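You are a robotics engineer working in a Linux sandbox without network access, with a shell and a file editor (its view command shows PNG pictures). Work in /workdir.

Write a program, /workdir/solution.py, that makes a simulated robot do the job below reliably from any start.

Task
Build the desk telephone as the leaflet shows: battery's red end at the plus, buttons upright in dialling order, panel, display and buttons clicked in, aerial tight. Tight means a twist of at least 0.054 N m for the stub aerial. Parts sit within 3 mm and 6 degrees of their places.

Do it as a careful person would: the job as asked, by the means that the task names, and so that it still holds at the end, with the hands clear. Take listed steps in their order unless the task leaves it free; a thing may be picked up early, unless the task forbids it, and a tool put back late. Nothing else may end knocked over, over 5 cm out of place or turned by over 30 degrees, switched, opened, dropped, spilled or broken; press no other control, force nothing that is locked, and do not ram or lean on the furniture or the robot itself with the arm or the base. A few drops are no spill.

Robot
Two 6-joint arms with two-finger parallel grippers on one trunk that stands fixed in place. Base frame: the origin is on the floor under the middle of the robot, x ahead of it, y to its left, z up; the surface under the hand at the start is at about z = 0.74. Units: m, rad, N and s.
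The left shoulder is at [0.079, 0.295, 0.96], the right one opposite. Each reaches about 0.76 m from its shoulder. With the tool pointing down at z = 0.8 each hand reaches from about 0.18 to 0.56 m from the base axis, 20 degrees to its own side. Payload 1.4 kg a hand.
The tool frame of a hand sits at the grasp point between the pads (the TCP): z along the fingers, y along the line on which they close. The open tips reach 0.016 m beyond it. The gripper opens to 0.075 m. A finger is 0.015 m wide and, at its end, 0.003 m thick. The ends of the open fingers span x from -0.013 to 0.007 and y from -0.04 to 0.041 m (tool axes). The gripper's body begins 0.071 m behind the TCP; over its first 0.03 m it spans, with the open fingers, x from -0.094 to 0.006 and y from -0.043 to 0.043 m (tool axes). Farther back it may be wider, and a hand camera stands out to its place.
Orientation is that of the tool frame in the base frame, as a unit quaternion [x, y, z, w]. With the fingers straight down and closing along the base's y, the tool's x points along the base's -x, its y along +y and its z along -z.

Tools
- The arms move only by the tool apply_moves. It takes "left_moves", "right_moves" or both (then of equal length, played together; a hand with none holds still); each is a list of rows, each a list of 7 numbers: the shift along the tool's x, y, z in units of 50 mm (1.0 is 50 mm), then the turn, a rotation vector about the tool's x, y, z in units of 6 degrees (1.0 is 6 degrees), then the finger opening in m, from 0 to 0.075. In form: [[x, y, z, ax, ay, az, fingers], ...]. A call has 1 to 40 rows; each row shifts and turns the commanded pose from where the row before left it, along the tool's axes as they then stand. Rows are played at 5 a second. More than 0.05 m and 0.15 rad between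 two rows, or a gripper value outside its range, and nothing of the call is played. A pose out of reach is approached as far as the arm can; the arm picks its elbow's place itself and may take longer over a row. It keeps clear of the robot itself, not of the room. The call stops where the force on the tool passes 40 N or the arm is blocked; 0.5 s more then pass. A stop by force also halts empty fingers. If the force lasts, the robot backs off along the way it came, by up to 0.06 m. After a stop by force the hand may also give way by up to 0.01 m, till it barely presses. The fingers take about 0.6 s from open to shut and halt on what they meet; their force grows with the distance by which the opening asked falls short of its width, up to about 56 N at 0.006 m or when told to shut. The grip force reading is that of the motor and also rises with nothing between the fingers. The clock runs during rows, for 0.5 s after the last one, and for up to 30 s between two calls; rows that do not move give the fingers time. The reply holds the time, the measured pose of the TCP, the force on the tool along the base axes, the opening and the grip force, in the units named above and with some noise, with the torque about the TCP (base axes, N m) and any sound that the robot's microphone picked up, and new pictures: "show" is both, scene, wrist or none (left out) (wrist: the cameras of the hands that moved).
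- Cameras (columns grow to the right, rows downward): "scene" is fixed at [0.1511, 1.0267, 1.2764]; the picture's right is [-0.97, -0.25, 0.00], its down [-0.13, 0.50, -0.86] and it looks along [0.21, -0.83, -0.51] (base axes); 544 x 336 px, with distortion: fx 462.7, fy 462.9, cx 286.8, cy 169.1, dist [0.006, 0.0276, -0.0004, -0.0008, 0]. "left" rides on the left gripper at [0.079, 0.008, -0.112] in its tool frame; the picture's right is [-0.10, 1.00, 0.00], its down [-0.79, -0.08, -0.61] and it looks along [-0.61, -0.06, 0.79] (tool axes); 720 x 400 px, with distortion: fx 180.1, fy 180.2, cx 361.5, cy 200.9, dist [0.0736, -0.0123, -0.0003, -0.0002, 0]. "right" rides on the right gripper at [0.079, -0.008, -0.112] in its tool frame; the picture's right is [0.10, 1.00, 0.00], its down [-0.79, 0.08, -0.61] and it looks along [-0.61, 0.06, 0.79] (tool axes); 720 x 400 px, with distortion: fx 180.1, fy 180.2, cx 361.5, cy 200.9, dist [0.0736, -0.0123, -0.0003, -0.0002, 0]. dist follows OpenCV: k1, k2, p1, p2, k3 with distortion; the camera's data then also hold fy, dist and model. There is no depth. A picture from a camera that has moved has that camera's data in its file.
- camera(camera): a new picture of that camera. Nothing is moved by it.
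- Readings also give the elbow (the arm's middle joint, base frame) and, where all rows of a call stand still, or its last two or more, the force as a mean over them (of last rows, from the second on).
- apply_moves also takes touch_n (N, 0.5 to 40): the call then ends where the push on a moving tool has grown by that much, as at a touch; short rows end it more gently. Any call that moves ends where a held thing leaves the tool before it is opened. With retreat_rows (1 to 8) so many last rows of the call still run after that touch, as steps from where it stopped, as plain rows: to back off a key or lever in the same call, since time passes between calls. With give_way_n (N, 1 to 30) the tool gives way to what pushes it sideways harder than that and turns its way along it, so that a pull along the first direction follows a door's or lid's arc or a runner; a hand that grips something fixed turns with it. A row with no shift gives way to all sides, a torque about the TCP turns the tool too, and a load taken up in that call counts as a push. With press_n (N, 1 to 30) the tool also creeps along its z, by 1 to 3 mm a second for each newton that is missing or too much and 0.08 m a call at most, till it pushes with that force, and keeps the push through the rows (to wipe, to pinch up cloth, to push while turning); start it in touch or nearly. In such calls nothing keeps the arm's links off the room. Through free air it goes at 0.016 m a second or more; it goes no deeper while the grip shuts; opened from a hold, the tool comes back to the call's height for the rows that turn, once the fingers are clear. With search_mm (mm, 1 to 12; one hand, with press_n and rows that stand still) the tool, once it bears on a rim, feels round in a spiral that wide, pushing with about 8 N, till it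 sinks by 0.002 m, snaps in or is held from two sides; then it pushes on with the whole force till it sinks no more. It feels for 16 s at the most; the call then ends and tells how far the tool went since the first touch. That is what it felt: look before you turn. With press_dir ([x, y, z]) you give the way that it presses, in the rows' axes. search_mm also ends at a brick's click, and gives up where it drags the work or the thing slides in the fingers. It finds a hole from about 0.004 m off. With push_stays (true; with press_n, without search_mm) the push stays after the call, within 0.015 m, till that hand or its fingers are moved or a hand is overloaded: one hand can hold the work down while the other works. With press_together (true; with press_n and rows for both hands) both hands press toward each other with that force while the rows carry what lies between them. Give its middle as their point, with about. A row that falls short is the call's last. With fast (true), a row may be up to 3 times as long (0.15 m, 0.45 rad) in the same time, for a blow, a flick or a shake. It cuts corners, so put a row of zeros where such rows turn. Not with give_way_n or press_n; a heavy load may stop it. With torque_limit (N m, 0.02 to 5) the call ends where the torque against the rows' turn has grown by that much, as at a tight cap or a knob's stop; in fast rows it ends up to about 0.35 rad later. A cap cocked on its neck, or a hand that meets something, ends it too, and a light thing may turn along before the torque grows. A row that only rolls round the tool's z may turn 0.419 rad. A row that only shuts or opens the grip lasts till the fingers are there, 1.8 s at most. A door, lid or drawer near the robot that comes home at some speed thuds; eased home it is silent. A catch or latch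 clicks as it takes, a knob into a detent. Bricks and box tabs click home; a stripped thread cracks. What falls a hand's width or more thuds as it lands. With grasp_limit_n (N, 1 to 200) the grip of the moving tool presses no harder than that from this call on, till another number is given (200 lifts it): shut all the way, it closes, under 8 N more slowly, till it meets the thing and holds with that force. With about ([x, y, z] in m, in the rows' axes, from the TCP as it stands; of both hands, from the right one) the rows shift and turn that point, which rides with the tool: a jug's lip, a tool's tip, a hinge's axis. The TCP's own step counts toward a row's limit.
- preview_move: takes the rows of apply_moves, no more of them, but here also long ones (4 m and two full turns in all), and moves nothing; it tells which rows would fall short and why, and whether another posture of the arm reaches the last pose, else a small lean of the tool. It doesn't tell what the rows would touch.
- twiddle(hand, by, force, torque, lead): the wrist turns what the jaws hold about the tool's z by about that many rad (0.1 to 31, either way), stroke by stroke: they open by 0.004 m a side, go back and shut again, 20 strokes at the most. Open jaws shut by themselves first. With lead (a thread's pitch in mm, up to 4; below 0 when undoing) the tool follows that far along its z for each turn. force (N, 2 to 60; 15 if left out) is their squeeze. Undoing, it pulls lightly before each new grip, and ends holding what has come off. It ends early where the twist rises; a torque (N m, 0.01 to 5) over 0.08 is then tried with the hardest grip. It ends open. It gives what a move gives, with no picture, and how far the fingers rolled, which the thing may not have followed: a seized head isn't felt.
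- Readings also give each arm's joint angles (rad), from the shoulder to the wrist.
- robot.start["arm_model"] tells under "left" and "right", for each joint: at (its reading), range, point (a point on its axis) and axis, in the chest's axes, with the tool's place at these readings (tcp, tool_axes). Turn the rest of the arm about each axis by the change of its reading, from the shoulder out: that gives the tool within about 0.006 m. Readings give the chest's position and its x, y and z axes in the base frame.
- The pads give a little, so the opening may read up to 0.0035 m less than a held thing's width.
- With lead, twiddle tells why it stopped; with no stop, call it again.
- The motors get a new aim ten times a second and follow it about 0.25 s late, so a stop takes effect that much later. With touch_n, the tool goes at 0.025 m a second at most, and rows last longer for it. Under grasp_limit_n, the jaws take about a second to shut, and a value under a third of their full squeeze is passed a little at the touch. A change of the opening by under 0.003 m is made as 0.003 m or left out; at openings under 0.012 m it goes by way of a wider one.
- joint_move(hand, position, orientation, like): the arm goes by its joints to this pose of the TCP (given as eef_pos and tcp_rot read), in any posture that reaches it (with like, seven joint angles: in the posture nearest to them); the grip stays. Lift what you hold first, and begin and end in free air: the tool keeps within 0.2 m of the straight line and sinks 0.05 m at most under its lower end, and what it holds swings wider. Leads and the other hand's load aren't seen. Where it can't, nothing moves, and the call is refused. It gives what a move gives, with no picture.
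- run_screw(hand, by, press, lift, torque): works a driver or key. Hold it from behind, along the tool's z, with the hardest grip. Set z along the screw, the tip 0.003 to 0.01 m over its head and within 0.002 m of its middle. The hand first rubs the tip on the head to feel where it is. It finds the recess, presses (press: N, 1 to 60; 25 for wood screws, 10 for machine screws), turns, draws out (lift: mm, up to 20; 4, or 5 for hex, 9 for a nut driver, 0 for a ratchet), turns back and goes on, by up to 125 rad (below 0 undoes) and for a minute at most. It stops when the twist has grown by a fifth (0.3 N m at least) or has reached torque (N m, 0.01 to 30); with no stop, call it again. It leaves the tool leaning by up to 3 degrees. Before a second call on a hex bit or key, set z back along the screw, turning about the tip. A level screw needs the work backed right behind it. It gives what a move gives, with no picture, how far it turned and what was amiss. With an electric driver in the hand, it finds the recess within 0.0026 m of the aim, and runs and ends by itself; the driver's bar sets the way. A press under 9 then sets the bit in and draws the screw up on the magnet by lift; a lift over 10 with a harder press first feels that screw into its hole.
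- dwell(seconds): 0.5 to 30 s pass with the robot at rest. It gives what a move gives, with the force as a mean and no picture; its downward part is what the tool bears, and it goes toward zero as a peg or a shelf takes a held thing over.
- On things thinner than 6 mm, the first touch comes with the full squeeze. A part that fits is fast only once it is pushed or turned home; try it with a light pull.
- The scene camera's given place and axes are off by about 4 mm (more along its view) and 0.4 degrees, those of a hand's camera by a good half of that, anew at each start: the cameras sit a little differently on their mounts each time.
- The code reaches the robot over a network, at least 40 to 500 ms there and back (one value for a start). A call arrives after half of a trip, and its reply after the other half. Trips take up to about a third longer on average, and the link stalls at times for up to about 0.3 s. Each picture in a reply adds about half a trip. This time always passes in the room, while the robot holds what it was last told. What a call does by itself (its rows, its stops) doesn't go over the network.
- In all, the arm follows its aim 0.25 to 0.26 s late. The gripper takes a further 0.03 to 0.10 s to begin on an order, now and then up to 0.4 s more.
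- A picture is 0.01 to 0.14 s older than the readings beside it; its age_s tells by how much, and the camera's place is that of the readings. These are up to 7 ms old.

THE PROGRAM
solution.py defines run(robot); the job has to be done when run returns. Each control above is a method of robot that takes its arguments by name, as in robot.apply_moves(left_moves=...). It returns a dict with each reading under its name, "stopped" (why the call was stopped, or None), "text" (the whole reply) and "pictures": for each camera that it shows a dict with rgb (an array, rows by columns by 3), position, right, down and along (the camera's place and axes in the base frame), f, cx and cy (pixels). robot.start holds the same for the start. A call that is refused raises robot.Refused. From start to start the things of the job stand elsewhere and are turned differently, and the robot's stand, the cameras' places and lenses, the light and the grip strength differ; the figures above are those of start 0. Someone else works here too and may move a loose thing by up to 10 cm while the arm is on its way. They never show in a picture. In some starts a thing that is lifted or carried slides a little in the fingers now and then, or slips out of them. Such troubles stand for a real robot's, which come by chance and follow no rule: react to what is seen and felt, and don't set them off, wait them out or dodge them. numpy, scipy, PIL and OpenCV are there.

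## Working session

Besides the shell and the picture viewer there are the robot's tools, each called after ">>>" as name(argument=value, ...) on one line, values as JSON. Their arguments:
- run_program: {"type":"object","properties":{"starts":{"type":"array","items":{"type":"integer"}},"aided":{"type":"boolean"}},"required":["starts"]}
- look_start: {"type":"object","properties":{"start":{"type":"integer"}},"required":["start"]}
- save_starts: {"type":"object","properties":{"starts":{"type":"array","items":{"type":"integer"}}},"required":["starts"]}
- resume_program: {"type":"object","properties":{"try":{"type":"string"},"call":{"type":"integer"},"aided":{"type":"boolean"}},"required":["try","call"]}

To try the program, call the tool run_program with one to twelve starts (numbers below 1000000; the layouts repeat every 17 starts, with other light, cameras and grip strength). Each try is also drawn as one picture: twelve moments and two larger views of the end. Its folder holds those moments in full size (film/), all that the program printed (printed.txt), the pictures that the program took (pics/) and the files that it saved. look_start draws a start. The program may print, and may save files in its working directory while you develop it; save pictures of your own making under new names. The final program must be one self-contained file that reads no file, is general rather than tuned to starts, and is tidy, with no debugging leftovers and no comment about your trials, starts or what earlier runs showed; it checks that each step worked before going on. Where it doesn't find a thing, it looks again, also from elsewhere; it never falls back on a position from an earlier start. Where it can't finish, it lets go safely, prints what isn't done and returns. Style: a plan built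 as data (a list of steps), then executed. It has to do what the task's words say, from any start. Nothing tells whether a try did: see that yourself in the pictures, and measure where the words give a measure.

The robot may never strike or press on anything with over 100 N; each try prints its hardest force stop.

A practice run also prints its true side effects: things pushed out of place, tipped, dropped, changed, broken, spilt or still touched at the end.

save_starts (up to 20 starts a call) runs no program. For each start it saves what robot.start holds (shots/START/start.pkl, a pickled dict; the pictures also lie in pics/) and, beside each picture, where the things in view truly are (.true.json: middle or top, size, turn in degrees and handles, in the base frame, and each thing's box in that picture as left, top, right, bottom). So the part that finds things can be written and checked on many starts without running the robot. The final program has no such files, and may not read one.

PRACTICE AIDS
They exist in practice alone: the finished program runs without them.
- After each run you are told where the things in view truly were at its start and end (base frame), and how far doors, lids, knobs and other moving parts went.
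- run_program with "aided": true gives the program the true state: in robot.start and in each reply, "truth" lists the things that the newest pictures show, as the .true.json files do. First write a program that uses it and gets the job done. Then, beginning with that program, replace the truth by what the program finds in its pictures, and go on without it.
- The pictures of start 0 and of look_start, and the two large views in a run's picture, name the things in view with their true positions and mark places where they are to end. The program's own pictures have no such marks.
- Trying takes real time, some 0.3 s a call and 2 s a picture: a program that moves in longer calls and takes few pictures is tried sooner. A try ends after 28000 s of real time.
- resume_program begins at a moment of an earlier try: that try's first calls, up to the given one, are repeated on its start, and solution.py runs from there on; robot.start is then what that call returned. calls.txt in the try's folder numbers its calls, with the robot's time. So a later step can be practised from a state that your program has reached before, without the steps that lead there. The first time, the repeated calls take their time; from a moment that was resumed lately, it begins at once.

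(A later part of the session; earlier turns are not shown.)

```bash
cd /workdir; cat src/n_skills.py src/o_plan.py
```

```text
# ---------------------------------------------------------------- taking, setting down and fitting

TIGHT = 0.085  # the twist (N m) that the aerial is given, safely over the 0.054 asked for
THREAD = 6 * np.pi  # about how far (rad) it turns till then
RUN_UP = 4


def overlap_of(part, T, tool):
    """How far the fingers reach down past the top of a part at T."""
    return apply(T, part.shape.hull)[:, 2].max() - apply(tool, hand_points(0)[0])[:, 2].min()


def headroom(part, T, tool):
    """How far the tool has to rise for the fingers to be well above a part at T."""
    return max(HOVER, overlap_of(part, T, tool) + 0.02)


def roomy(world, arm, tool, opening):
    """An opening of the fingers, widened as far as they have room at that pose of the tool."""
    relief = world.relief(arm)
    free = np.array([relief.over("fine", tool[None], hand_points(round(opening / MM) + more)[0])[0]
                     for more in range(0, 21, 4)])
    steps = np.argmin(np.r_[free > min(free[0] - 0.0002, 0.002), False])
    return min(OPEN, opening + 0.004 * max(steps - 2, 0))


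def reach_for(world, arm, part, grip, opening):
    """Brings the open fingers round a lying part, with the tool at `grip` in the part's frame.

    They keep well inside the board's edges, which overhang its rails.
    """
    clear_way(world, arm)
    arm.opening = opening if part.kind is BOARD else roomy(world, arm, part.T @ grip, opening)
    world.travel(arm, shift(z=headroom(part, part.T, part.T @ grip)) @ part.T @ grip)
    before = part.T
    support = world.refit(part, [world.look(arm)], as_before=True)
    note(' take', part.name, arm.side, 'lean %.0f' % angle_between(arm.T[:3, 2], -UP), 'sup %.2f' % support, mmdeg(gap(part.T, before)))  #D
    part.misses = 1
    if support < 0.45:
        part.T = before
        raise Trouble(f"the {part.name} is not where it was")
    goal = shift(z=0.0015 * (part.fumbles % (3 if part.perched else 2))) @ part.T @ grip
    part.fumbles += 1
    above = shift(z=overlap_of(part, part.T, goal) + 0.002) @ goal
    arm.step(above)
    arm.settle(above, 2.0, 1.2)
    arm.step(goal)
    arm.settle(goal, 1.3, 1.5)


def take(world, part, hop):
    """Grips a lying part, learns how it sits in the fingers and lifts it a little."""
    arm, width, grip = hop.arm, part.kind.widths[hop.grip], part.kind.tools[hop.grip]
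    part.T = hop.start
    world.sounds.clear()
    reach_for(world, arm, part, shift(*hop.rise * part.T[2, :3]) @ grip,
              width + (0.03 if part.kind is AERIAL and part.T[2, 2] > 0.9 else 0.012))
    e = mmdeg(gap(arm.T, part.T @ grip))  #D
    arm.set_fingers(0, 4)
    if not -0.004 < arm.width - width < 0.0015:
        raise Trouble(f"the fingers missed the {part.name}")
    view = world.look(arm)
    off = gap(inverse(arm.T) @ part.T @ grip, np.eye(4)) * [1, 0, 1, 0, 1, 0]
    arm.held, arm.grip, arm.hold = part, hop.grip, nudge(np.eye(4), off) @ inverse(grip)
    level = np.r_[np.cross(arm.T[2, :3], [0, 1, 0]), 0, 0, 0] * 1.5 * MM
    H = arm.hold  #D
    upright = np.r_[arm.T[2, :3], 0, 0, 0] * np.sqrt(arm.calibration.truth(arm.read)[1][2, 2])
    arm.hold, arm.clearness = arm.fit_held(view, arm.hold,
                                           spread(0.3, 0.4) + np.outer(level, level) + np.outer(upright, upright))
    note('   grip', e, 'w %.1f' % (arm.width / MM), 'sup %.2f' % arm.clearness, mmdeg(gap(arm.hold, H)), 'sz %.2f' % (arm.calibration.truth(arm.read)[1][2, 2] ** .5 / MM))  #D
    if arm.clearness < 0.36 and part.fumbles < 3:
        let_go(world, arm, 0.012)
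        raise Trouble(f"the {part.name} sits badly in the fingers")
    part.fumbles, part.fallen = 0, False
    arm.lift(0.025)


def let_go(world, arm, spare):
    part = arm.held
    opening = max(arm.width, part.kind.widths[arm.grip]) + spare + 0.018 * (part.kind is AERIAL)
    opening = roomy(world, arm, arm.T, opening)
    arm.ease()
    arm.held = None
    arm.set_fingers(opening)
    if part.kind is OVERTURNED[HANDSET]:
        arm.step(arm.T @ shift(z=-0.025))
    arm.lift(headroom(part, arm.T @ arm.hold, arm.T))


def set_down(world, arm, tool):
    """Sets the held part down on the mat, with the tool about at that pose, and sees how it has come to lie."""
    part = arm.held

    def resting(T):
        lowest = min(apply(T @ arm.hold, part.shape.hull)[:, 2].min(), apply(T, hand_points(0)[0])[:, 2].min())
        return shift(z=MAT_TOP - lowest) @ T

    world.travel(arm, shift(z=0.02) @ resting(tool))
    arm.watch_held(world.look(arm))
    arm.step(shift(z=0.004) @ resting(tool))
    if arm.push < 10:
        arm.step(shift(z=-0.0005) @ resting(arm.T))
    note('   put', 'z %.1f' % ((arm.T[2, 3] - resting(arm.T)[2, 3]) / MM), arm.push, 'tilt %.0f' % angle_between((arm.T @ arm.hold)[:3, 2], UP))  #D
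    part.T, part.perched, part.raised, part.misses = laid_flat(part.shape, arm.T @ arm.hold), False, 0.0, 1
    part.trust(4)
    let_go(world, arm, 0.012)
    if part.T[2, 2] > 0.5 and part.kind.stages:
        return part.lose(part.middle)
    if part.T[2, 2] > 0.5:
        best = part.evidence.max(1, keepdims=True)
        part.evidence, part.margins = np.maximum(part.evidence, best - CERTAIN / 2), (0, 0)
    expected = part.T
    support = world.refit(part, [world.look(arm)])
    part.misses = int(support < 0.5 or apart(part.T, expected, 6.5, 15))
    note('   lies %.2f' % support, mmdeg(gap(part.T, expected)))  #D


def turn_in_place(world, part):
    """Pinches a long part askew where no hand can take it squarely, and turns it to point at that hand's shoulder."""
    arms, kind, middle = list(world.arms.values()), part.kind, part.middle

    def about(degrees):
        return shift(*middle) @ spin("z", degrees) @ shift(*-middle)

    skews = np.repeat([-45, -35, -25, -15, 15, 25, 35, 45], len(kind.twins))
    poses = np.array([about(skew) for skew in skews]) @ part.T @ np.tile(kind.twins, (8, 1, 1))
    costs = np.array([effort(world, arm, world.relief(arm, but=[part]), kind, poses, 0.04) for arm in arms])
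    costs += abs(skews[:, None]) / 100
    a, k, grip = np.unravel_index(costs.argmin(), costs.shape)
    arm, outward, tool = arms[a], middle - arms[a].chain.points[0], poses[k] @ kind.tools[grip]
    turn = wrap(np.degrees(np.arctan2(outward[1], outward[0])) - yaw_of(tool), 180) + 0.2 * skews[k]
    if not np.isfinite(costs.min()) or abs(skews[k] + turn) < 25:
        raise Trouble(f"no hand can get at the {part.name}")
    reach_for(world, arm, part, inverse(part.T) @ tool, kind.widths[grip] + 0.04)
    arm.set_fingers(0, 5)
    note('   turn', skews[k], turn, arm.width, kind.widths[grip])  #D
    part.lose(middle)
    part.fumbles, start = 0, arm.T
    for share in (0.3, 0.6, 0.9, 1):
        arm.step(shift(z=0.004 * (share < 1)) @ about(share * turn) @ start, rest=1)
    arm.set_fingers(arm.width + 0.02)
    arm.lift(0.05)


def insert(world, arm, place):
    """Brings the held part to its place in the phone's frame."""
    part, phone = arm.held, world.phone
    home = min(part.depth - 0.0022, 0.003)

    def above(height):
        return shift(z=height) @ phone.T @ place @ inverse(arm.hold)

    def is_in(off, slack=0.0):
        return (off[2] < min(home + slack, part.depth - 0.0015)
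                and np.hypot(*off[:2]) < np.clip(part.depth - off[2] - 0.001, 0.002, 0.0045))

    def sight(pushed=False):
        if not arm.watch_held(world.look(arm), range(-8 * pushed, 13)):
            raise Trouble(f"the {part.name} is no longer seen in the fingers")
        if phone.misses:
            raise Trouble("the base is not where it was")
        note('    sight off', mmdeg(gap(arm.T @ arm.hold, phone.T @ place)), 'push', arm.push)  #D

    world.travel(arm, above(part.depth + 0.016))
    sight()
    for attempt in range(5):
        arm.step(above(part.depth + 0.005), 0.008 * (attempt > 0))
        sight(attempt > 0)
        n = world.robot.n  #D
        arm.settle(above(part.depth + 0.003), 0.6, 0.8, arm.hold[:3, 3])
        note('    settled in', world.robot.n - n, mmdeg(gap(arm.T @ arm.hold, above(part.depth + 0.003) @ arm.hold)))  #D
        arm.step(shift(z=arm.error(above(part.depth - 0.0055), arm.hold[:3, 3])[2]) @ arm.T)
        note('    kin', mmdeg(gap(arm.T @ arm.hold, above(0) @ arm.hold)), extra(arm.reply))  #D
        arm.feel(phone.T @ place, is_in)
        if world.sounds.clicked:
            return
        view, hold = world.look(arm, False), arm.hold
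        arm.watch_held(view, () if attempt % 2 else range(-8, 1))
        off = gap(view.T @ inverse(arm.mount) @ arm.hold, phone.T @ place)
        note('    sight off', mmdeg(off), 'push', arm.push)  #D
        if world.sounds.clicked or is_in(off, 0.0005 + 0.0007 * attempt):
            return
        arm.hold = hold
        arm.lift(max(0.012, part.depth + 0.006 - off[2]))
    raise Trouble(f"the {part.name} does not go in")


def leave(world, part, arm):
    """Lets go of a part in its seat and makes sure, if need be from several sides, that it has stayed there."""
    phone = world.phone
    part.T, part.perched = phone.T @ part.seat, True
    part.trust(3)
    let_go(world, arm, 0.007)
    views = [world.look(arm)]
    while True:
        part.T = phone.T @ part.seat
        support = world.refit(part, views, 4)
        off = np.sqrt(3 * np.mean(apply(part.T - phone.T @ part.seat, part.shape.points) ** 2))
        note('   done', part.name, '%.2f' % support, mmdeg(gap(part.T, phone.T @ part.seat)), '%.1f' % (off / MM), world.sounds)  #D
        if world.sounds.clicked or support > BORNE_OUT and off < 0.0027:
            return
        view = look_at(world, part.middle[None], before=views) if len(views) < 3 else None
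        if not view:
            part.misses = int(support < 0.5)
            raise Trouble(f"the {part.name} has not stayed in its seat")
        views.append(view)


def click_in(world, part):
    """Presses on a part in its seat with the shut fingertips till it clicks."""
    arms, poses = list(world.arms.values()), world.phone.T @ part.seat @ part.spot @ SPOT.twins
    reliefs = [world.relief(arm, but=[part]) for arm in arms]
    costs = np.array([effort(world, arm, relief, SPOT, poses, 0.0, True) for arm, relief in zip(arms, reliefs)])
    if not np.isfinite(costs.min()):
        raise Trouble(f"no hand can press on the {part.name}")
    a, twin, grip = np.unravel_index(costs.argmin(), costs.shape)
    arm, touch = arms[a], inverse(world.phone.T) @ poses[twin] @ SPOT.tools[grip]
    clear_way(world, arm)
    arm.opening = 0.0
    world.travel(arm, shift(z=HOVER) @ world.phone.T @ touch)
    for force in (part.push + 4, part.push + 11):
        world.look(arm)
        arm.step(shift(z=0.012) @ world.phone.T @ touch)
        arm.settle(shift(z=0.007) @ world.phone.T @ touch, 1.5, 3)
        arm.step(shift(z=-0.006) @ arm.T)
        arm.press(force)
        arm.lift(HOVER)
        if world.sounds.clicked:
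            return
    part.forget_sign()
    raise Trouble(f"the {part.name} does not click in")


def widest_stroke(world, aerial):
    """The arm that has most room to turn the aerial, and its tool's poses in the phone's frame, in clockwise order."""
    arms, seats = list(world.arms.values()), (world.phone.T @ aerial.seat)[None]
    costs = np.array([stroke_efforts(world, arm, world.relief(arm), seats)[:, 0] for arm in arms])
    if not np.isfinite(costs.min()):
        raise Trouble("no hand can turn the aerial")
    a, span, twin = np.unravel_index(costs.argmin(), costs.shape)
    note('  strokes', arms[a].side, SPANS[span], costs.min())  #D
    first = aerial.seat @ AERIAL.twins[::-1][twin]
    return arms[a], [first @ spin("z", -degrees) @ AERIAL.tools[0] for degrees in np.arange(0, SPANS[span] + 1, 2.5)]


def stroke(world, arm, tools, lag):
    """Grips the aerial afresh and turns it slowly through the tool's poses, but no farther than till it is tight.

    The open fingers first run up through a few of the poses, so that the joints' friction is steady when the twist is
    felt. `lag`, by which the aim has to lead there, is kept up to date. Returns how far (rad) the aerial has turned,
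    and whether the twist stopped it.
    """
    phone = world.phone

    def aims(poses):
        return [nudge(arm.calibration.reading(phone.T @ tool), lag) for tool in poses]

    for _ in range(4):
        turn = wrap(yaw_of(arm.T) - yaw_of(phone.T @ tools[0]))
        arm.command(aims([tools[0] @ spin("z", -share * turn) for share in (0.75, 0.5, 0.25)] + tools[:RUN_UP + 1]))
        world.look(arm)
        error = arm.error(phone.T @ tools[RUN_UP], (0, 0, TIP))
        note('   run up', (error / MM).round(1))  #D
        if np.linalg.norm(error * [1, 1, 0.5]) < 0.002:
            break
        lag[:3] += 0.8 * error
    arm.set_fingers(0, 4)
    if abs(arm.width - AERIAL.widths[0]) > 0.004:
        raise Trouble("the fingers missed the aerial")
    start, stopped = arm.T, False
    t0 = arm.reply[arm.side + '_wrist_torque'][2]  #D
    try:
        arm.command(aims(tools[RUN_UP + 1:]), torque_limit=TIGHT)
    except Halted:
        stopped = "torque" in str(arm.reply["stopped"])
    turned = wrap(yaw_of(start) - yaw_of(arm.T)) * DEG
    note('   stroke', '%.2f' % turned, '%.1f' % (world.parts['aerial'].screwed + turned), arm.width, t0, arm.reply[arm.side + '_wrist_torque'][2], arm.reply[arm.side + '_force'], str(arm.reply['stopped'])[:18], world.sounds)  #D
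    arm.set_fingers(AERIAL.widths[0] + 0.018)
    return turned, stopped


def screw_on(world):
    """Turns the aerial down on its stud, stroke by stroke, till several fresh grips in a row can turn it no farther."""
    aerial, phone = world.parts["aerial"], world.phone
    account(world)
    arm, tools = widest_stroke(world, aerial)
    rise, middle = shift(z=headroom(aerial, aerial.seat, tools[0])), tools[len(tools) // 2]
    clear_way(world, arm)
    arm.opening = AERIAL.widths[0] + 0.03
    world.travel(arm, rise @ phone.T @ middle)
    world.look(arm)
    arm.step(rise @ phone.T @ middle)
    arm.step(phone.T @ middle)
    lag, balks = gap(arm.aim, arm.read), 0
    for _ in range(15 + 600 // (len(tools) - RUN_UP)):
        turned, stopped = stroke(world, arm, tools, lag)
        aerial.screwed += turned
        balks = balks + 1 if stopped and turned < 0.2 else 0
        if balks >= (3 if aerial.screwed > THREAD - 1 else 6):
            return arm.lift(rise[2, 3])
    raise Trouble("the aerial does not come tight")


def put_aside(world, arm):
    """Sets the held part down at the nearest free place, or else where it was taken from."""
    part = arm.held
    arm.lift(0.025)
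    tool, part.T = part.T @ inverse(arm.hold), arm.T @ arm.hold
    places = free_places(world, world.relief(None), part)
    if len(places):
        costs, grips = toppling(part.kind, effort(world, arm, world.relief(arm), part.kind, places, 0.012))
        costs = costs[:, arm.grip] + np.linalg.norm(places[:, :2, 3] - part.T[:2, 3], axis=1)
        if np.isfinite(costs.min()):
            tool = places[costs.argmin()] @ part.kind.tools[grips[costs.argmin(), arm.grip]]
    set_down(world, arm, tool)


def recover(world):
    """Frees the hands after trouble: what they still hold is set down, and what they have lost counts as astray."""
    for arm in world.arms.values():
        if arm.held and world.sounds.clicked:
            let_go(world, arm, 0.007)
        elif arm.holding:
            put_aside(world, arm)
        elif arm.held:
            part, arm.held = arm.held, None
            part.fallen = True
            part.lose(apply(arm.T @ arm.hold, part.shape.middle))
        if arm.T[2, 3] < MAT_TOP + 0.1:
            arm.ease()
            arm.set_fingers(max(arm.opening, arm.width + 0.008))
            arm.lift(0.04)


# ---------------------------------------------------------------- the job

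def place_base(world):
    """Sets the base where the hands get at all its seats."""
    account(world)
    base, goal = world.phone, bench_place(world)
    for _ in range(4 * (goal is not None)):
        hop = first_hop(world, base, goal, False)
        take(world, base, hop)
        set_down(world, hop.arm, hop.end @ base.kind.tools[hop.grip if hop.release is None else hop.release])
        account(world)
        if hop.release is None:
            return


def seat_part(world, name):
    """Brings a part into its seat, by way of as many fresh grips as that takes."""
    for _ in range(8):
        account(world)
        if world.parts[name].kind is BUTTON:
            study(world, name)
        part = world.parts[name]
        try:
            hop = first_hop(world, part, world.phone.T @ part.seat)
        except Stuck:
            turn_in_place(world, part)
            continue
        note('hop', name, '%.2f' % hop.cost, hop.release, hop.rise, np.round(part.margins))  #D
        place = inverse(world.phone.T) @ hop.end
        take(world, part, hop)
        if hop.release is None:
            insert(world, hop.arm, place)
            if part.push:
                hop.arm.press(part.push)
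            return leave(world, part, hop.arm)
        set_down(world, hop.arm, hop.end @ part.kind.tools[hop.release])
    raise Trouble(f"the {name} does not come to lie as it is needed")


def fit(world, name):
    """Seats a part and, if it is of the sort that clicks in, sees that it does. Once it has, it is left alone."""
    if not world.sounds.clicked:
        seat_part(world, name)
    part = world.parts[name]
    if part.push and not world.sounds.clicked:
        click_in(world, part)
    world.join(part)


def withdraw(world):
    recover(world)
    for arm in world.arms.values():
        world.travel(arm, RESTS[arm.side])


Step = collections.namedtuple("Step", "title action arguments", defaults=[()])
PLAN = [Step("find the parts", survey), Step("set the base in place", place_base),
        *(Step(f"fit the {name}", fit, (name,)) for name in ("speaker", "battery", "board", "panel", "display")),
        *(Step(f"fit button {key}", fit, ("button " + key,)) for key in ["call", *"123456789*0#"]),
        Step("stand the aerial on its stud", fit, ("aerial",)), Step("screw the aerial tight", screw_on),
        Step("lay the handset in its cradle", fit, ("handset",)), Step("take the hands clear", withdraw)]


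def carry_out(world, step):
    """Tries a step a few times, freeing the hands in between. Returns whether it is done."""
    for attempt in range(12):
        world.daring = min(attempt // 3, 2)
        try:
            if attempt:
                recover(world)
            step.action(world, *step.arguments)
            return True
        except (Trouble, world.robot.Refused) as trouble:
            print(f"Trouble on the way to {step.title}: {trouble}.")
            note('TROUBLE', step.title, trouble)  #D
    return False


def run(robot):
    world = World(robot)
    for done, step in enumerate(PLAN):
        if not carry_out(world, step):
            carry_out(world, PLAN[-1])
            print("Not done:", "; ".join(step.title for step in PLAN[done:]))
            return
    print("The telephone is built.")
```

```bash
cd /workdir; cat src/j_world.py src/k_find.py
```

```text
# ---------------------------------------------------------------- what is where

BORNE_OUT = 0.38  # the share of a thing's edges that a picture shows at the least where the thing truly is


def blueness(view):
    return view.blue * 300


def grounded(shape, T):
    """T raised or lowered till the shape just touches the mat."""
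    return shift(z=MAT_TOP - apply(T, shape.hull)[:, 2].min()) @ T


def laid_flat(shape, T):
    """T set down on the mat, on the side that is nearest to being the lowest. Round shapes lie aslant."""
    axis, slant = np.argmax(abs(T[2, :3])), {AERIAL.shape: 2.5 * DEG, SPEAKER.shape: 34 * DEG}.get(shape)
    upward = T[:3, axis] * np.sign(T[2, axis])
    if slant and abs(T[2, 2] + slant / 2) < 0.62:
        upward = unit(UP - T[2, 2] * T[:3, 2]) - np.tan(slant) * T[:3, 2]
    turn = rotation(unit(np.cross(upward, UP)) * angle_between(upward, UP) * DEG) @ T[:3, :3]
    return grounded(shape, pose(apply(T, shape.middle) - turn @ shape.middle, turn))


class World:
    """The mat, the parts and the arms, all in a frame that is tied to the mat."""

    def __init__(self, robot):
        self.robot, self.sounds = robot, Sounds()
        self.arms = {side: Arm(robot, side, self.sounds) for side in ("left", "right")}
        self.parts = all_parts()
        self.phone = self.parts["base"]
        self.mat = Body(MAT, shift(0.48, 0.03, MAT_TOP))
        self.fixtures = []
        self.daring = 0  # by how many steps the margins for grips are cut

    def find_mat(self, arm, picture, read):
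        """Finds the mat in a hand's picture from high above."""
        view = View(picture)
        view.blocked = gripper_mask(view, read, arm.width)
        self.mat.T = shift(*-overlap(view, self.mat, spread([120, 120, 1], 0.1))[:2]) @ self.mat.T
        for _ in range(2):
            self.mat.T = shift(*(view.T - self.locate(arm, picture, read, False).T)[:2, 3]) @ self.mat.T

    def find_fingers(self, arm, views):
        """Learns how the hand's camera sits on the gripper, from pictures of the open fingers."""
        views = [view.from_hand(arm.mount) for view in views]
        trials = [Body(gripper(round(OPEN / MM)), shift(*guess * MM), spread(3, 0.25))
                  for guess in grid(*[(-4, 0, 4)] * 3)]
        supports = [adjust(views, [trial], (4, 3, 2, 1.5, 1), believed={trial: np.eye(4)})[0][0] for trial in trials]
        fingers = trials[np.argmax(supports)]
        arm.mount = inverse(fingers.T) @ arm.mount
        arm.calibration.move_tool(fingers.T)

    def lying(self, but=()):
        """The parts that are known to lie on the table."""
        held = [arm.held for arm in self.arms.values()]
        return [part for part in self.parts.values()
                if part.T is not None and not part.fitted and part not in held and part not in but]

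    def other(self, arm):
        return self.arms["left" if arm.side == "right" else "right"]

    def join(self, part):
        """Lets a part that is home count as one with the phone."""
        part.T, part.fitted = self.phone.T @ part.seat, True
        self.phone.shape = self.phone.shape.joined(part.shape, part.seat)
        self.sounds.clear()
        if part.kind is PANEL:
            self.phone.kind = CASED

    def missing(self):
        return [part for part in self.parts.values() if part.T is None]

    def relief(self, arm, but=()):
        """What stands in an arm's way while the other one is at rest, and wherever a lost part may be."""
        columns = [apply(RESTS[self.other(arm).side], hand_points(75)[1] * 1.3) + UP] if arm else []
        for part in self.missing():
            if part.last_seen is not None:
                outline = circle(*part.last_seen[:2], 0.11 + part.shape.radius)
                floor = np.clip(part.last_seen[2] - part.shape.middle[2], MAT_TOP, MAT_TOP + 0.04)
                columns.append(np.c_[outline, np.full(len(outline), floor + max(0.02, part.shape.high[2]))])
        return Relief(self.mat, self.lying(but) + self.fixtures, columns)

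    def locate(self, arm, picture, read, learn=True):
        """Works out from the mat and the parts where a hand's picture was taken, and lets the arm learn from that."""
        view = View(picture)
        view.source = arm, picture, read
        tool, doubt = arm.calibration.truth(read)
        expected = view.T = tool @ arm.mount
        A = lever(tool, view.T)
        view.blocked = gripper_mask(view, tool, arm.width)
        view.blockers = self.lying() + ([Body(arm.held.shape, tool @ arm.hold)] if arm.held else [])
        view.doubt = 4 * A @ doubt @ A.T + spread(2, 0.3)
        if np.trace(doubt[3:, 3:]) > (0.5 * DEG) ** 2:
            view.T = nudge(view.T, overlap(view, self.mat, view.doubt / 2))
        adjust([view], [self.mat], (4, 3, 2), blueness, {view: expected})
        adjust([view], [self.mat], (2, 1.5, 1, 1), believed={view: expected})
        view.mat_tone = arm.mat_tone = self.mat_tone(view, arm.mat_tone)
        phone = self.sight_parts(view, expected)
        fitted = view.T
        if learn:
            information = np.linalg.inv(view.sure) - np.linalg.inv(view.doubt)
            unbiased = nudge(view.T, np.linalg.solve(information + np.linalg.inv(spread(100, 20)),
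                                                     np.linalg.solve(view.doubt, gap(view.T, expected))))
            arm.calibration.learn(read, unbiased @ inverse(arm.mount), A.T @ information @ A)
            view.T = arm.calibration.truth(read)[0] @ arm.mount
        if phone:
            self.phone.T, self.phone.leeway = view.T @ inverse(fitted) @ phone.T, phone.sure
        view.doubt = None
        return view

    def locate_anew(self, sources):
        """Locates earlier pictures once more, from the beginning and with the parts that are now known."""
        for arm in self.arms.values():
            arm.calibration = Calibration(arm.chain)
        return [self.locate(*source) for source in sources]

    def mat_tone(self, view, before):
        """The colour that the mat has in a picture, or the one that it had `before` if little of it shows."""
        points = apply(self.mat.T, grid(np.arange(-0.16, 0.17, 0.01), np.arange(-0.42, 0.43, 0.01), [0]))
        points = points[view.shows(points)]
        points = points[np.argsort(np.linalg.norm(points - view.T[:3, 3], axis=1))[:1200]][None]
        if points.shape[1] < 20:
            return before
        blue = view.sample(points, view.blue)[0]
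        return np.median(view.sample(points, view.tones)[0, blue >= 0.6 * np.percentile(blue, 90)], axis=0)

    def sight_parts(self, view, expected):
        """Fits a picture to the mat and the parts nearby at once, and notes in `view.support` how well it bears out
        those that it shows. Returns the phone as seen, or None if that doesn't show."""
        marks = {part: Body(part.shape, part.T, part.leeway) for part in self.lying()
                 if np.linalg.norm(part.middle - view.T[:3, 3]) < 0.27 + part.shape.radius
                 and (part is not self.phone or angle_between(view.T[:3, 3] - part.middle, UP) < 78)}
        trial, phone = copy.copy(view), marks.get(self.phone)
        trial.blockers = [marks.get(body, body) for body in view.blockers]
        if phone:
            planar = np.diag([1.0, 1, 0, 0, 0, 1])
            phone.T = laid_flat(phone.shape, phone.T)
            phone.doubt = planar @ phone.doubt @ planar + spread(0.3, [0.15, 0.15, 0.1])
        believed = {trial: expected, **{body: body.T for body in marks.values()}}
        shifts = grid(np.arange(-3, 4), np.arange(-8, 9), [0], [0], [0], [0]) * MM
        scores = -(shifts @ np.linalg.inv(view.sure + spread(1.5, 5)) * shifts).sum(1)
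        scores += sum(agreement([trial], body, shifts, 8)[0] for body in marks.values() if body is not phone)
        trial.T = nudge(trial.T, -shifts[scores.argmax()])
        if phone:
            change, gain, amount = snap([trial], phone, 7)
            A = lever(view.T, phone.T)
            likely = change @ np.linalg.solve(phone.doubt + A @ view.sure @ A.T, change) < 12
            if amount > 60 and gain > 0.03 and (likely or gain * amount > 25):
                phone.T = nudge(phone.T, change)
                phone.doubt = phone.doubt + spread([5, 5, 0], [0, 0, 3]) * (not likely)
        supports, amounts = adjust([trial], [*marks.values(), self.mat], (2, 2, 1.5, 1, 1), believed=believed)
        view.support = {part: support for part, support, amount in zip(marks, supports, amounts)
                        if amount > (60 if part is self.phone else 16)}
        note('      seen mat %.2f' % supports[-1], (shifts[scores.argmax()][:2] / MM), 'cam', mmdeg(gap(trial.T, expected)), ' '.join('%s:%d' % (p.name.split()[-1][:4], 100 * v) for p, v in view.support.items()), phone and mmdeg(gap(phone.T, believed[phone]))[[0, 1, 5]])  #D
        view.T, view.sure = trial.T, trial.sure
        return phone if view.support.get(self.phone, 0) > BORNE_OUT else None

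    def look(self, arm, free=True):
        """Takes and locates a picture, reads the buttons in it and notes which parts it does not bear out.

        Only a hand that is `free` of anything fixed learns from it.
        """
        for rest in (1, 3, 3):
            before = arm.read
            arm.command([], rest, show="wrist")
            if not apart(arm.read, before, 3, 1.5):
                break
        if free:
            arm.mend_aim()
        view = self.locate(arm, arm.reply["pictures"][arm.side], arm.read, free)
        for part, support in view.support.items():
            part.misses = 0 if support > BORNE_OUT else part.misses + 1
            if part.kind is BUTTON and support > BORNE_OUT and part.margins[1] < 3 * CERTAIN:
                read_button(view, part)
        return view

    def resting(self, part):
        """The ways in which a part may rest about where it is believed: on other things, on the mat, aslant on the
        mat's edge or beside it. Also returns by how much (mm) their heights are in doubt."""
        if part.perched:
            return [part.T], 1.5
        shape, T = part.shape, shift(z=part.raised) @ laid_flat(part.shape, part.T)
        middle = apply(T, shape.middle) - self.mat.T[:3, 3]
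        beyond = abs(middle[:2]) - MAT.high[:2]
        outward = np.eye(3)[beyond.argmax()] * np.sign(middle)
        reaches = (apply(T, shape.hull) - self.mat.T[:3, 3]) @ outward - MAT.high[beyond.argmax()]
        if beyond.max() < -0.008 or reaches.max() < 0.003:
            return [T], 0.4
        edge = self.mat.T[:3, 3] + middle * [1, 1, 0] - outward * beyond.max()
        slant = np.cross(UP, outward) * np.arcsin(min(0.5, MAT_THICKNESS / reaches.max()))
        aslant = pose(edge, rotation(slant)) @ shift(*-edge) @ T
        aslant = shift(*(apply(T, shape.middle) - apply(aslant, shape.middle))[:2]) @ aslant
        ways = [(T, beyond.max() < 0.004), (aslant, reaches.min() < 0),
                (shift(z=-MAT_THICKNESS) @ T, reaches.min() > -0.004)]
        return [way for way, possible in ways if possible], 2.0

    def refit(self, part, views, reach=6, as_before=False):
        """Fits a lying part to the pictures, near where it is believed and, if `as_before`, resting as it did.
        Returns how well they bear it out."""
        ways, give = ([part.T], 0.4) if as_before else self.resting(part)
        radius, fits = part.shape.radius / MM, []
        for part.T in ways:
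            part.T = nudge(part.T, snap(views, part, reach + 3 * (give > 1.5))[0])
            A = lever(pose(part.middle), part.T)
            part.doubt = A @ spread([4, 4, give], [60 * give / radius, 60 * give / radius, 200 / radius]) @ A.T
            fits.append((adjust(views, [part], (2, 2, 1.5, 1, 1))[0][0], part.T))
        (support, part.T), part.doubt = max(fits, key=lambda fit: fit[0]), None
        part.trust(1)
        return support

    def travel(self, arm, goal):
        """Takes the hand, with what it holds, over everything else to a pose in free air."""
        arm.mend_aim()
        relief, start, routes = self.relief(arm), arm.T, []
        outward = unit((start[:3, 3] + goal[:3, 3] - 2 * arm.chain.points[0]) * [1, 1, 0])
        load = apply(arm.hold, arm.held.shape.points[::4]) if arm.held else None
        lowest = min(start[2, 3], goal[2, 3])
        detours = itertools.product((0, 0.03, -0.05, 0.08), (0, 0.015, 0.03, 0.05, 0.08, 0.12, 0.17))
        for inward, rise in sorted(detours, key=lambda detour: abs(detour[0]) + detour[1]):
            tops = [shift(*-inward * outward[:2], max(0, lowest + rise - T[2, 3])) @ T for T in (start, goal)]
            corners = np.array([start, *map(arm.within_reach, tops), goal])
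            q, room = arm.calibration.postures(corners)
            if room[1:3].min() < -0.02 or room[3] < -0.1 or inward > 0 and corners[1:3, 0, 3].min() < 0.24:
                continue
            legs = [np.linspace(a, b, 2 + int(abs(b - a).max() / 0.04)) for a, b in zip(q, q[1:])]
            tools = arm.calibration.model(legs[1], False)
            free = relief.clearance(arm, tools, legs[1], max(arm.opening, arm.width), False).min()
            if arm.held:
                free = min(free, relief.over("coarse", tools, load).min())
            routes.append((max(free, -0.2), legs))
            if free > 0.012:
                break
        if not routes:
            raise Trouble(f"the {arm.side} arm can't get there")
        aims = []
        for leg in max(routes, key=lambda route: route[0])[1]:
            if abs(leg[-1] - leg[0]).max() > 0.003:
                aims += spaced(arm.chain.forward(leg)) + [arm.chain.forward(leg[-1])]
        arm.command(aims + [arm.calibration.reading(goal)])


def spaced(poses):
    """Some of a close sequence of poses, the last among them, about a row apart."""
    lengths = np.cumsum([0] + [max(np.linalg.norm(step[:3]) / 0.04, np.linalg.norm(step[3:]) / 0.12)
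                               for step in map(gap, poses[1:], poses)])
    marks = np.linspace(0, lengths[-1], 2 + int(lengths[-1]))[1:]
    index = np.clip(np.searchsorted(lengths, marks), 1, len(poses) - 1)
    return [nudge(poses[k], gap(poses[k], poses[k - 1]) * (mark - lengths[k]) / (lengths[k] - lengths[k - 1]))
            for mark, k in zip(marks, index)]


# ---------------------------------------------------------------- finding parts in pictures

class Overhead:
    """Pictures laid over each other on a level plane, as maps of tints and of edges in cells of 2 mm."""

    cell = 2 * MM

    def __init__(self, views, low, high, height):
        self.low, self.size = low, np.array([fft.next_fast_len(int(n / 4)) * 4 for n in (high - low) / self.cell + 4])
        xs, ys = (low[k] + (np.arange(self.size[k] // 4) * 4 + 1.5) * self.cell for k in (0, 1))
        points = grid(xs, ys, [height]).reshape(len(xs), len(ys), 3)
        fine, coarse = tuple(self.size[::-1] * 2), tuple(self.size[::-1])
        total, weights = 0.0, 1e-3
        for view in views:
            pixels = cv2.resize(view.project(points).astype(np.float32), fine)
            clear = cv2.remap(1 - view.blocked, pixels, None, cv2.INTER_NEAREST)
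            sight = view.T[:3, 3] - points
            nearness = (0.04 * sight[..., 2] / np.linalg.norm(sight, axis=2) ** 3).astype(np.float32)
            weight = cv2.resize(nearness ** 2, coarse)
            weight *= cv2.resize(cv2.erode(clear, np.ones((5, 5))), coarse, interpolation=cv2.INTER_NEAREST)
            tones = cv2.remap(view.tones, pixels, None, cv2.INTER_LINEAR)
            dx, dy = (cv2.Sobel(tones, -1, *order, scale=1 / 8) for order in ((0, 1), (1, 0)))
            xx, xy, yy = (cv2.transform(product, np.ones((1, 3))) for product in (dx * dx, dx * dy, dy * dy))
            edges = np.dstack([xx - yy, 2 * xy]) / (xx + yy + 0.003)[..., None]
            edges, tones = (cv2.resize(image, coarse, interpolation=cv2.INTER_AREA) for image in (edges, tones))
            total, weights = total + np.dstack([view.tints(tones), edges]) * weight[..., None], weights + weight
        self.spectra = fft.rfft2(np.moveaxis(total / weights[..., None], 2, 0).astype(np.float32))

    def sweep(self, channel, points, weights):
        """For every cell, the weighted sum of a map at points round it."""
        kernel = np.zeros(self.size, np.float32)
        np.add.at(kernel, tuple(np.rint(-points[:, :2].T / self.cell).astype(int) % self.size[:, None]), weights)
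        return self.spectra[channel] * fft.rfft2(kernel)

    def match(self, kind, side, height):
        """For every cell, how well a part lying on that side has its middle there, and the yaw at which it does."""
        centred = side @ shift(*-kind.shape.middle)
        corners = apply(centred, kind.shape.hull)[:, :2]
        corners = corners[ConvexHull(corners).vertices]
        outline, normals = [], []
        for a, b in zip(corners, np.roll(corners, -1, axis=0)):
            count = int(round(np.linalg.norm(b - a) / MM))
            outline += [(*a + (b - a) * (k + 0.5) / count, 0) for k in range(count)]
            normals += [np.arctan2(*(b - a)[::-1]) + np.pi / 2] * count
        if kind in (BASE, PANEL):
            level = abs(kind.shape.points[:, 2] - height * MM) < MM
            outline = apply(centred, kind.shape.points[level])
            normals = np.arctan2(*kind.shape.tangents[level, 1::-1].T) + np.pi / 2
        steps = 1 if len(kind.twins) > 2 and side[2, 2] > 0.5 else int(np.pi * kind.shape.radius / 0.004) * 2
        best, yaws = np.zeros(self.size), np.zeros(self.size)
        for yaw in np.arange((steps + 1) // 2 if kind in (BUTTON, AERIAL, HANDSET, BOARD) else steps) * 360 / steps:
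            turn, doubled = spin("z", yaw), 2 * (np.array(normals) + yaw * DEG)
            edges = sum(self.sweep(-2 + k, apply(turn, outline), wave(doubled) / len(outline))
                        for k, wave in enumerate((np.cos, np.sin)))
            tints = sum(self.sweep(tint, apply(turn @ centred, points), 1 / len(points) / len(kind.paint))
                        for points, tint in kind.paint)
            score = fft.irfft2(edges, self.size) * fft.irfft2(tints, self.size) ** 2
            yaws[score > best], best = yaw, np.maximum(score, best)
        return best, yaws


def nearest(views, point, count):
    """The pictures that show a point from nearest."""
    views = [view for view in views if view.shows(point[None])[0]]
    return sorted(views, key=lambda view: np.linalg.norm(view.T[:3, 3] - point))[:count]


def in_sight(view, part, points):
    """Which of a part's points a picture shows, with nothing else in front of them."""
    points = apply(part.T, points)
    return view.shows(points) & ~view.hidden(points, [part])


def painted(part, views):
    """How well the pictures show a part's tints."""
    shares = []
    for points, tint in part.kind.paint:
        found = np.concatenate([[]] + [view.tints(view.sample(apply(part.T, points)[None], view.tones)[0])
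                                       [in_sight(view, part, points), tint] for view in views])
        shares += [found.mean()] if len(found) else []
    return np.mean(shares) if shares else 0.0


def covered(bodies, points, margin=0.005):
    """Which points lie within the outline of one of the bodies, seen from above, or within a margin round it."""
    inside = np.zeros(len(points), bool)
    for body in bodies:
        planes = ConvexHull(apply(body.T, body.shape.hull)[:, :2]).equations
        inside |= (points[:, :2] @ planes[:, :2].T + planes[:, 2]).max(1) < margin
    return inside


class Finder:
    """Searches a stretch of the table, as some pictures show it, for parts that are not yet accounted for.

    They may lie on any of the `floors` (mm over the mat). A find has to be in sight in at least so many pictures
    (`sightings`) and to have a `convincing` merit.
    """

    floors, sightings, convincing = (0,), 0.5, 0.25

    def __init__(self, world, views, middle=None, span=1.0):
        self.world, self.views = world, views
        centre = world.mat.T[:2, 3]
        middle = centre if middle is None else middle[:2]
        self.low = np.maximum(middle - span, centre - MAT.high[:2] - 0.04)
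        self.high = np.minimum(middle + span, centre + MAT.high[:2] + 0.06)
        self.overheads = {}

    def overhead(self, height):
        if height not in self.overheads:
            self.overheads[height] = Overhead(self.views, self.low - 0.05, self.high + 0.05, MAT_TOP + height * MM)
        return self.overheads[height]

    def possible(self, kind, places):
        """At which places (x, y) the middle of a missing part may be."""
        return ~covered(self.world.lying() + self.world.fixtures * (kind is not BOARD), places)

    def candidates(self, kind, count):
        """The places that look most like a kind's middle, with the yaw for each of its sides and that likeness."""
        matches = np.array([[self.overhead(floor + height).match(kind, side, height) for side, height in kind.sides]
                            for floor in self.floors])
        scores, yaws = matches[:, :, 0], np.take_along_axis(matches[:, :, 1], matches[:, :, 0].argmax(0)[None], 0)[0]
        ahead = self.low[0] - 0.05 + np.arange(scores.shape[2]) * Overhead.cell - self.world.mat.T[0, 3]
        score = scores.max((0, 1)) * (1 - 0.5 * ramp(abs(ahead), 0.18, 0.2))[:, None]
        cells = np.argwhere((score > 0.06) & (score == cv2.dilate(score, np.ones((11, 11)))))
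        places = self.low - 0.05 + cells * Overhead.cell
        free = ((places > self.low) & (places < self.high)).all(1) & self.possible(kind, places)
        order = [k for k in np.argsort(-score[tuple(cells.T)]) if free[k]][:count]
        return [(places[k], yaws[:, cells[k, 0], cells[k, 1]], score[tuple(cells[k])]) for k in order]

    def trials(self, kind, place, yaws, views):
        """Parts of a kind, posed in the ways in which one may lie at a place."""
        turns = {BASE: (0, 90, 180, 270), BUTTON: (0, 90), PANEL: (0, 180), AERIAL: (0, 180)}
        turns = turns.get(kind, (0, 180) if kind.stages else (0,))
        for ((side, _), yaw), turn in itertools.product(zip(kind.sides, yaws), turns):
            trial = Part("", kind)
            trial.T, trial.raised = flat_pose(*place, 0, yaw + turn) @ side @ shift(*-kind.shape.middle), side[2, 3]
            yield trial

    def spot(self, place):
        return np.r_[place, MAT_TOP + 0.01 + self.floors[-1] * MM]

    def examine(self, kind, place, yaws):
        """The best fit of a kind about a place, with its merit."""
        views, fits = nearest(self.views, self.spot(place), 4), [(0.0, None)]
        for view in views:
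            view.blockers = self.world.lying()
        for trial in self.trials(kind, place, yaws, views):
            support = self.world.refit(trial, views, 22 if kind is BASE else 5)
            if sum(in_sight(view, trial, kind.paint[0][0]).mean() for view in views) > self.sightings:
                fits.append((support * painted(trial, views), trial))
        return max(fits, key=lambda fit: fit[0])

    def finds(self, kind, count):
        """The convincing fits, with their merits, where so many parts of a kind are missing.

        An overturned part shows little but its outline, so more is asked of it.
        """
        candidates = self.candidates(kind, count + 3 + count // 2)
        fits = [self.examine(kind, place, yaws) for place, yaws, _ in candidates]
        note(type(self).__name__, ' '.join('%.2f/%.2f' % (c[2], f[0]) for c, f in zip(candidates, fits)))  #D
        power, share = (1.0, 0.85) if kind.stages else (0.3, 1.0)
        fits = [(merit * likeness ** power, trial) for (merit, trial), (*_, likeness) in zip(fits, candidates)]
        return [(share * merit, trial, self) for merit, trial in fits if merit > self.convincing]


class HeapFinder(Finder):
    """Searches for parts that have fallen on the phone or on other parts."""

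    floors, sightings, convincing = (8, 20, 30, 38), 1.2, 0.33

    def relief(self):
        return Relief(self.world.mat, self.world.lying())

    def possible(self, kind, places):
        possible = covered(self.world.lying(), places, kind.shape.radius)
        for part in self.world.parts.values():
            if part.shape is kind.shape and part.T is not None:
                T = self.world.phone.T @ part.seat if part.fitted else part.T
                possible &= np.linalg.norm(places - apply(T, kind.shape.middle)[:2], axis=1) > 0.008
        return possible

    def perch(self, shape, T):
        """A pose that is laid down, and tipped till the shape rests on what is below it."""
        T = laid_flat(shape, T)
        foot = np.r_[apply(T, shape.middle)[:2], MAT_TOP]
        bulk = apply(T, grid(*(np.linspace(a + 2 * MM, b - 2 * MM, 3 + int((b - a) / 0.007))
                               for a, b in zip(shape.low, shape.high))))
        sole = bulk[bulk[:, 2] < MAT_TOP + 0.004]
        slopes = grid(*[np.linspace(-1, 1, 17) * min(0.8, 0.04 / shape.radius)] * 2, [0])
        rises = (self.relief.maps["exact"][self.relief.cells(sole)] - MAT_TOP - slopes @ (sole - foot).T).max(1)
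        best = np.argmin(rises + MM * np.linalg.norm(slopes, axis=1))
        tip = unit(np.cross(slopes[best], UP)) * np.arctan(np.linalg.norm(slopes[best]))
        return pose(foot + rises[best] * UP, rotation(tip)) @ shift(*-foot) @ T

    def trials(self, kind, place, yaws, views):
        steps = np.arange(-6, 7, 1.5) * MM
        changes = grid(steps, steps, steps[1::2], [0], [0], steps[2:7:2] / kind.shape.radius)
        for trial in super().trials(kind, place, yaws, views):
            guesses = []
            for offset in grid(*[(-0.005, 0, 0.005)] * 2):
                body = Body(kind.shape, self.perch(kind.shape, shift(*offset) @ trial.T))
                scores, amount = agreement(views, body, changes, 8)
                change = lever(pose(body.middle), body.T) @ changes[scores.argmax()]
                guesses.append((scores.max() / (amount + 10), nudge(body.T, change)))
            for _, T in sorted(guesses, key=lambda guess: -guess[0])[:3]:
                other = Part("", kind)
                other.T, other.perched = T, True
                yield other
```

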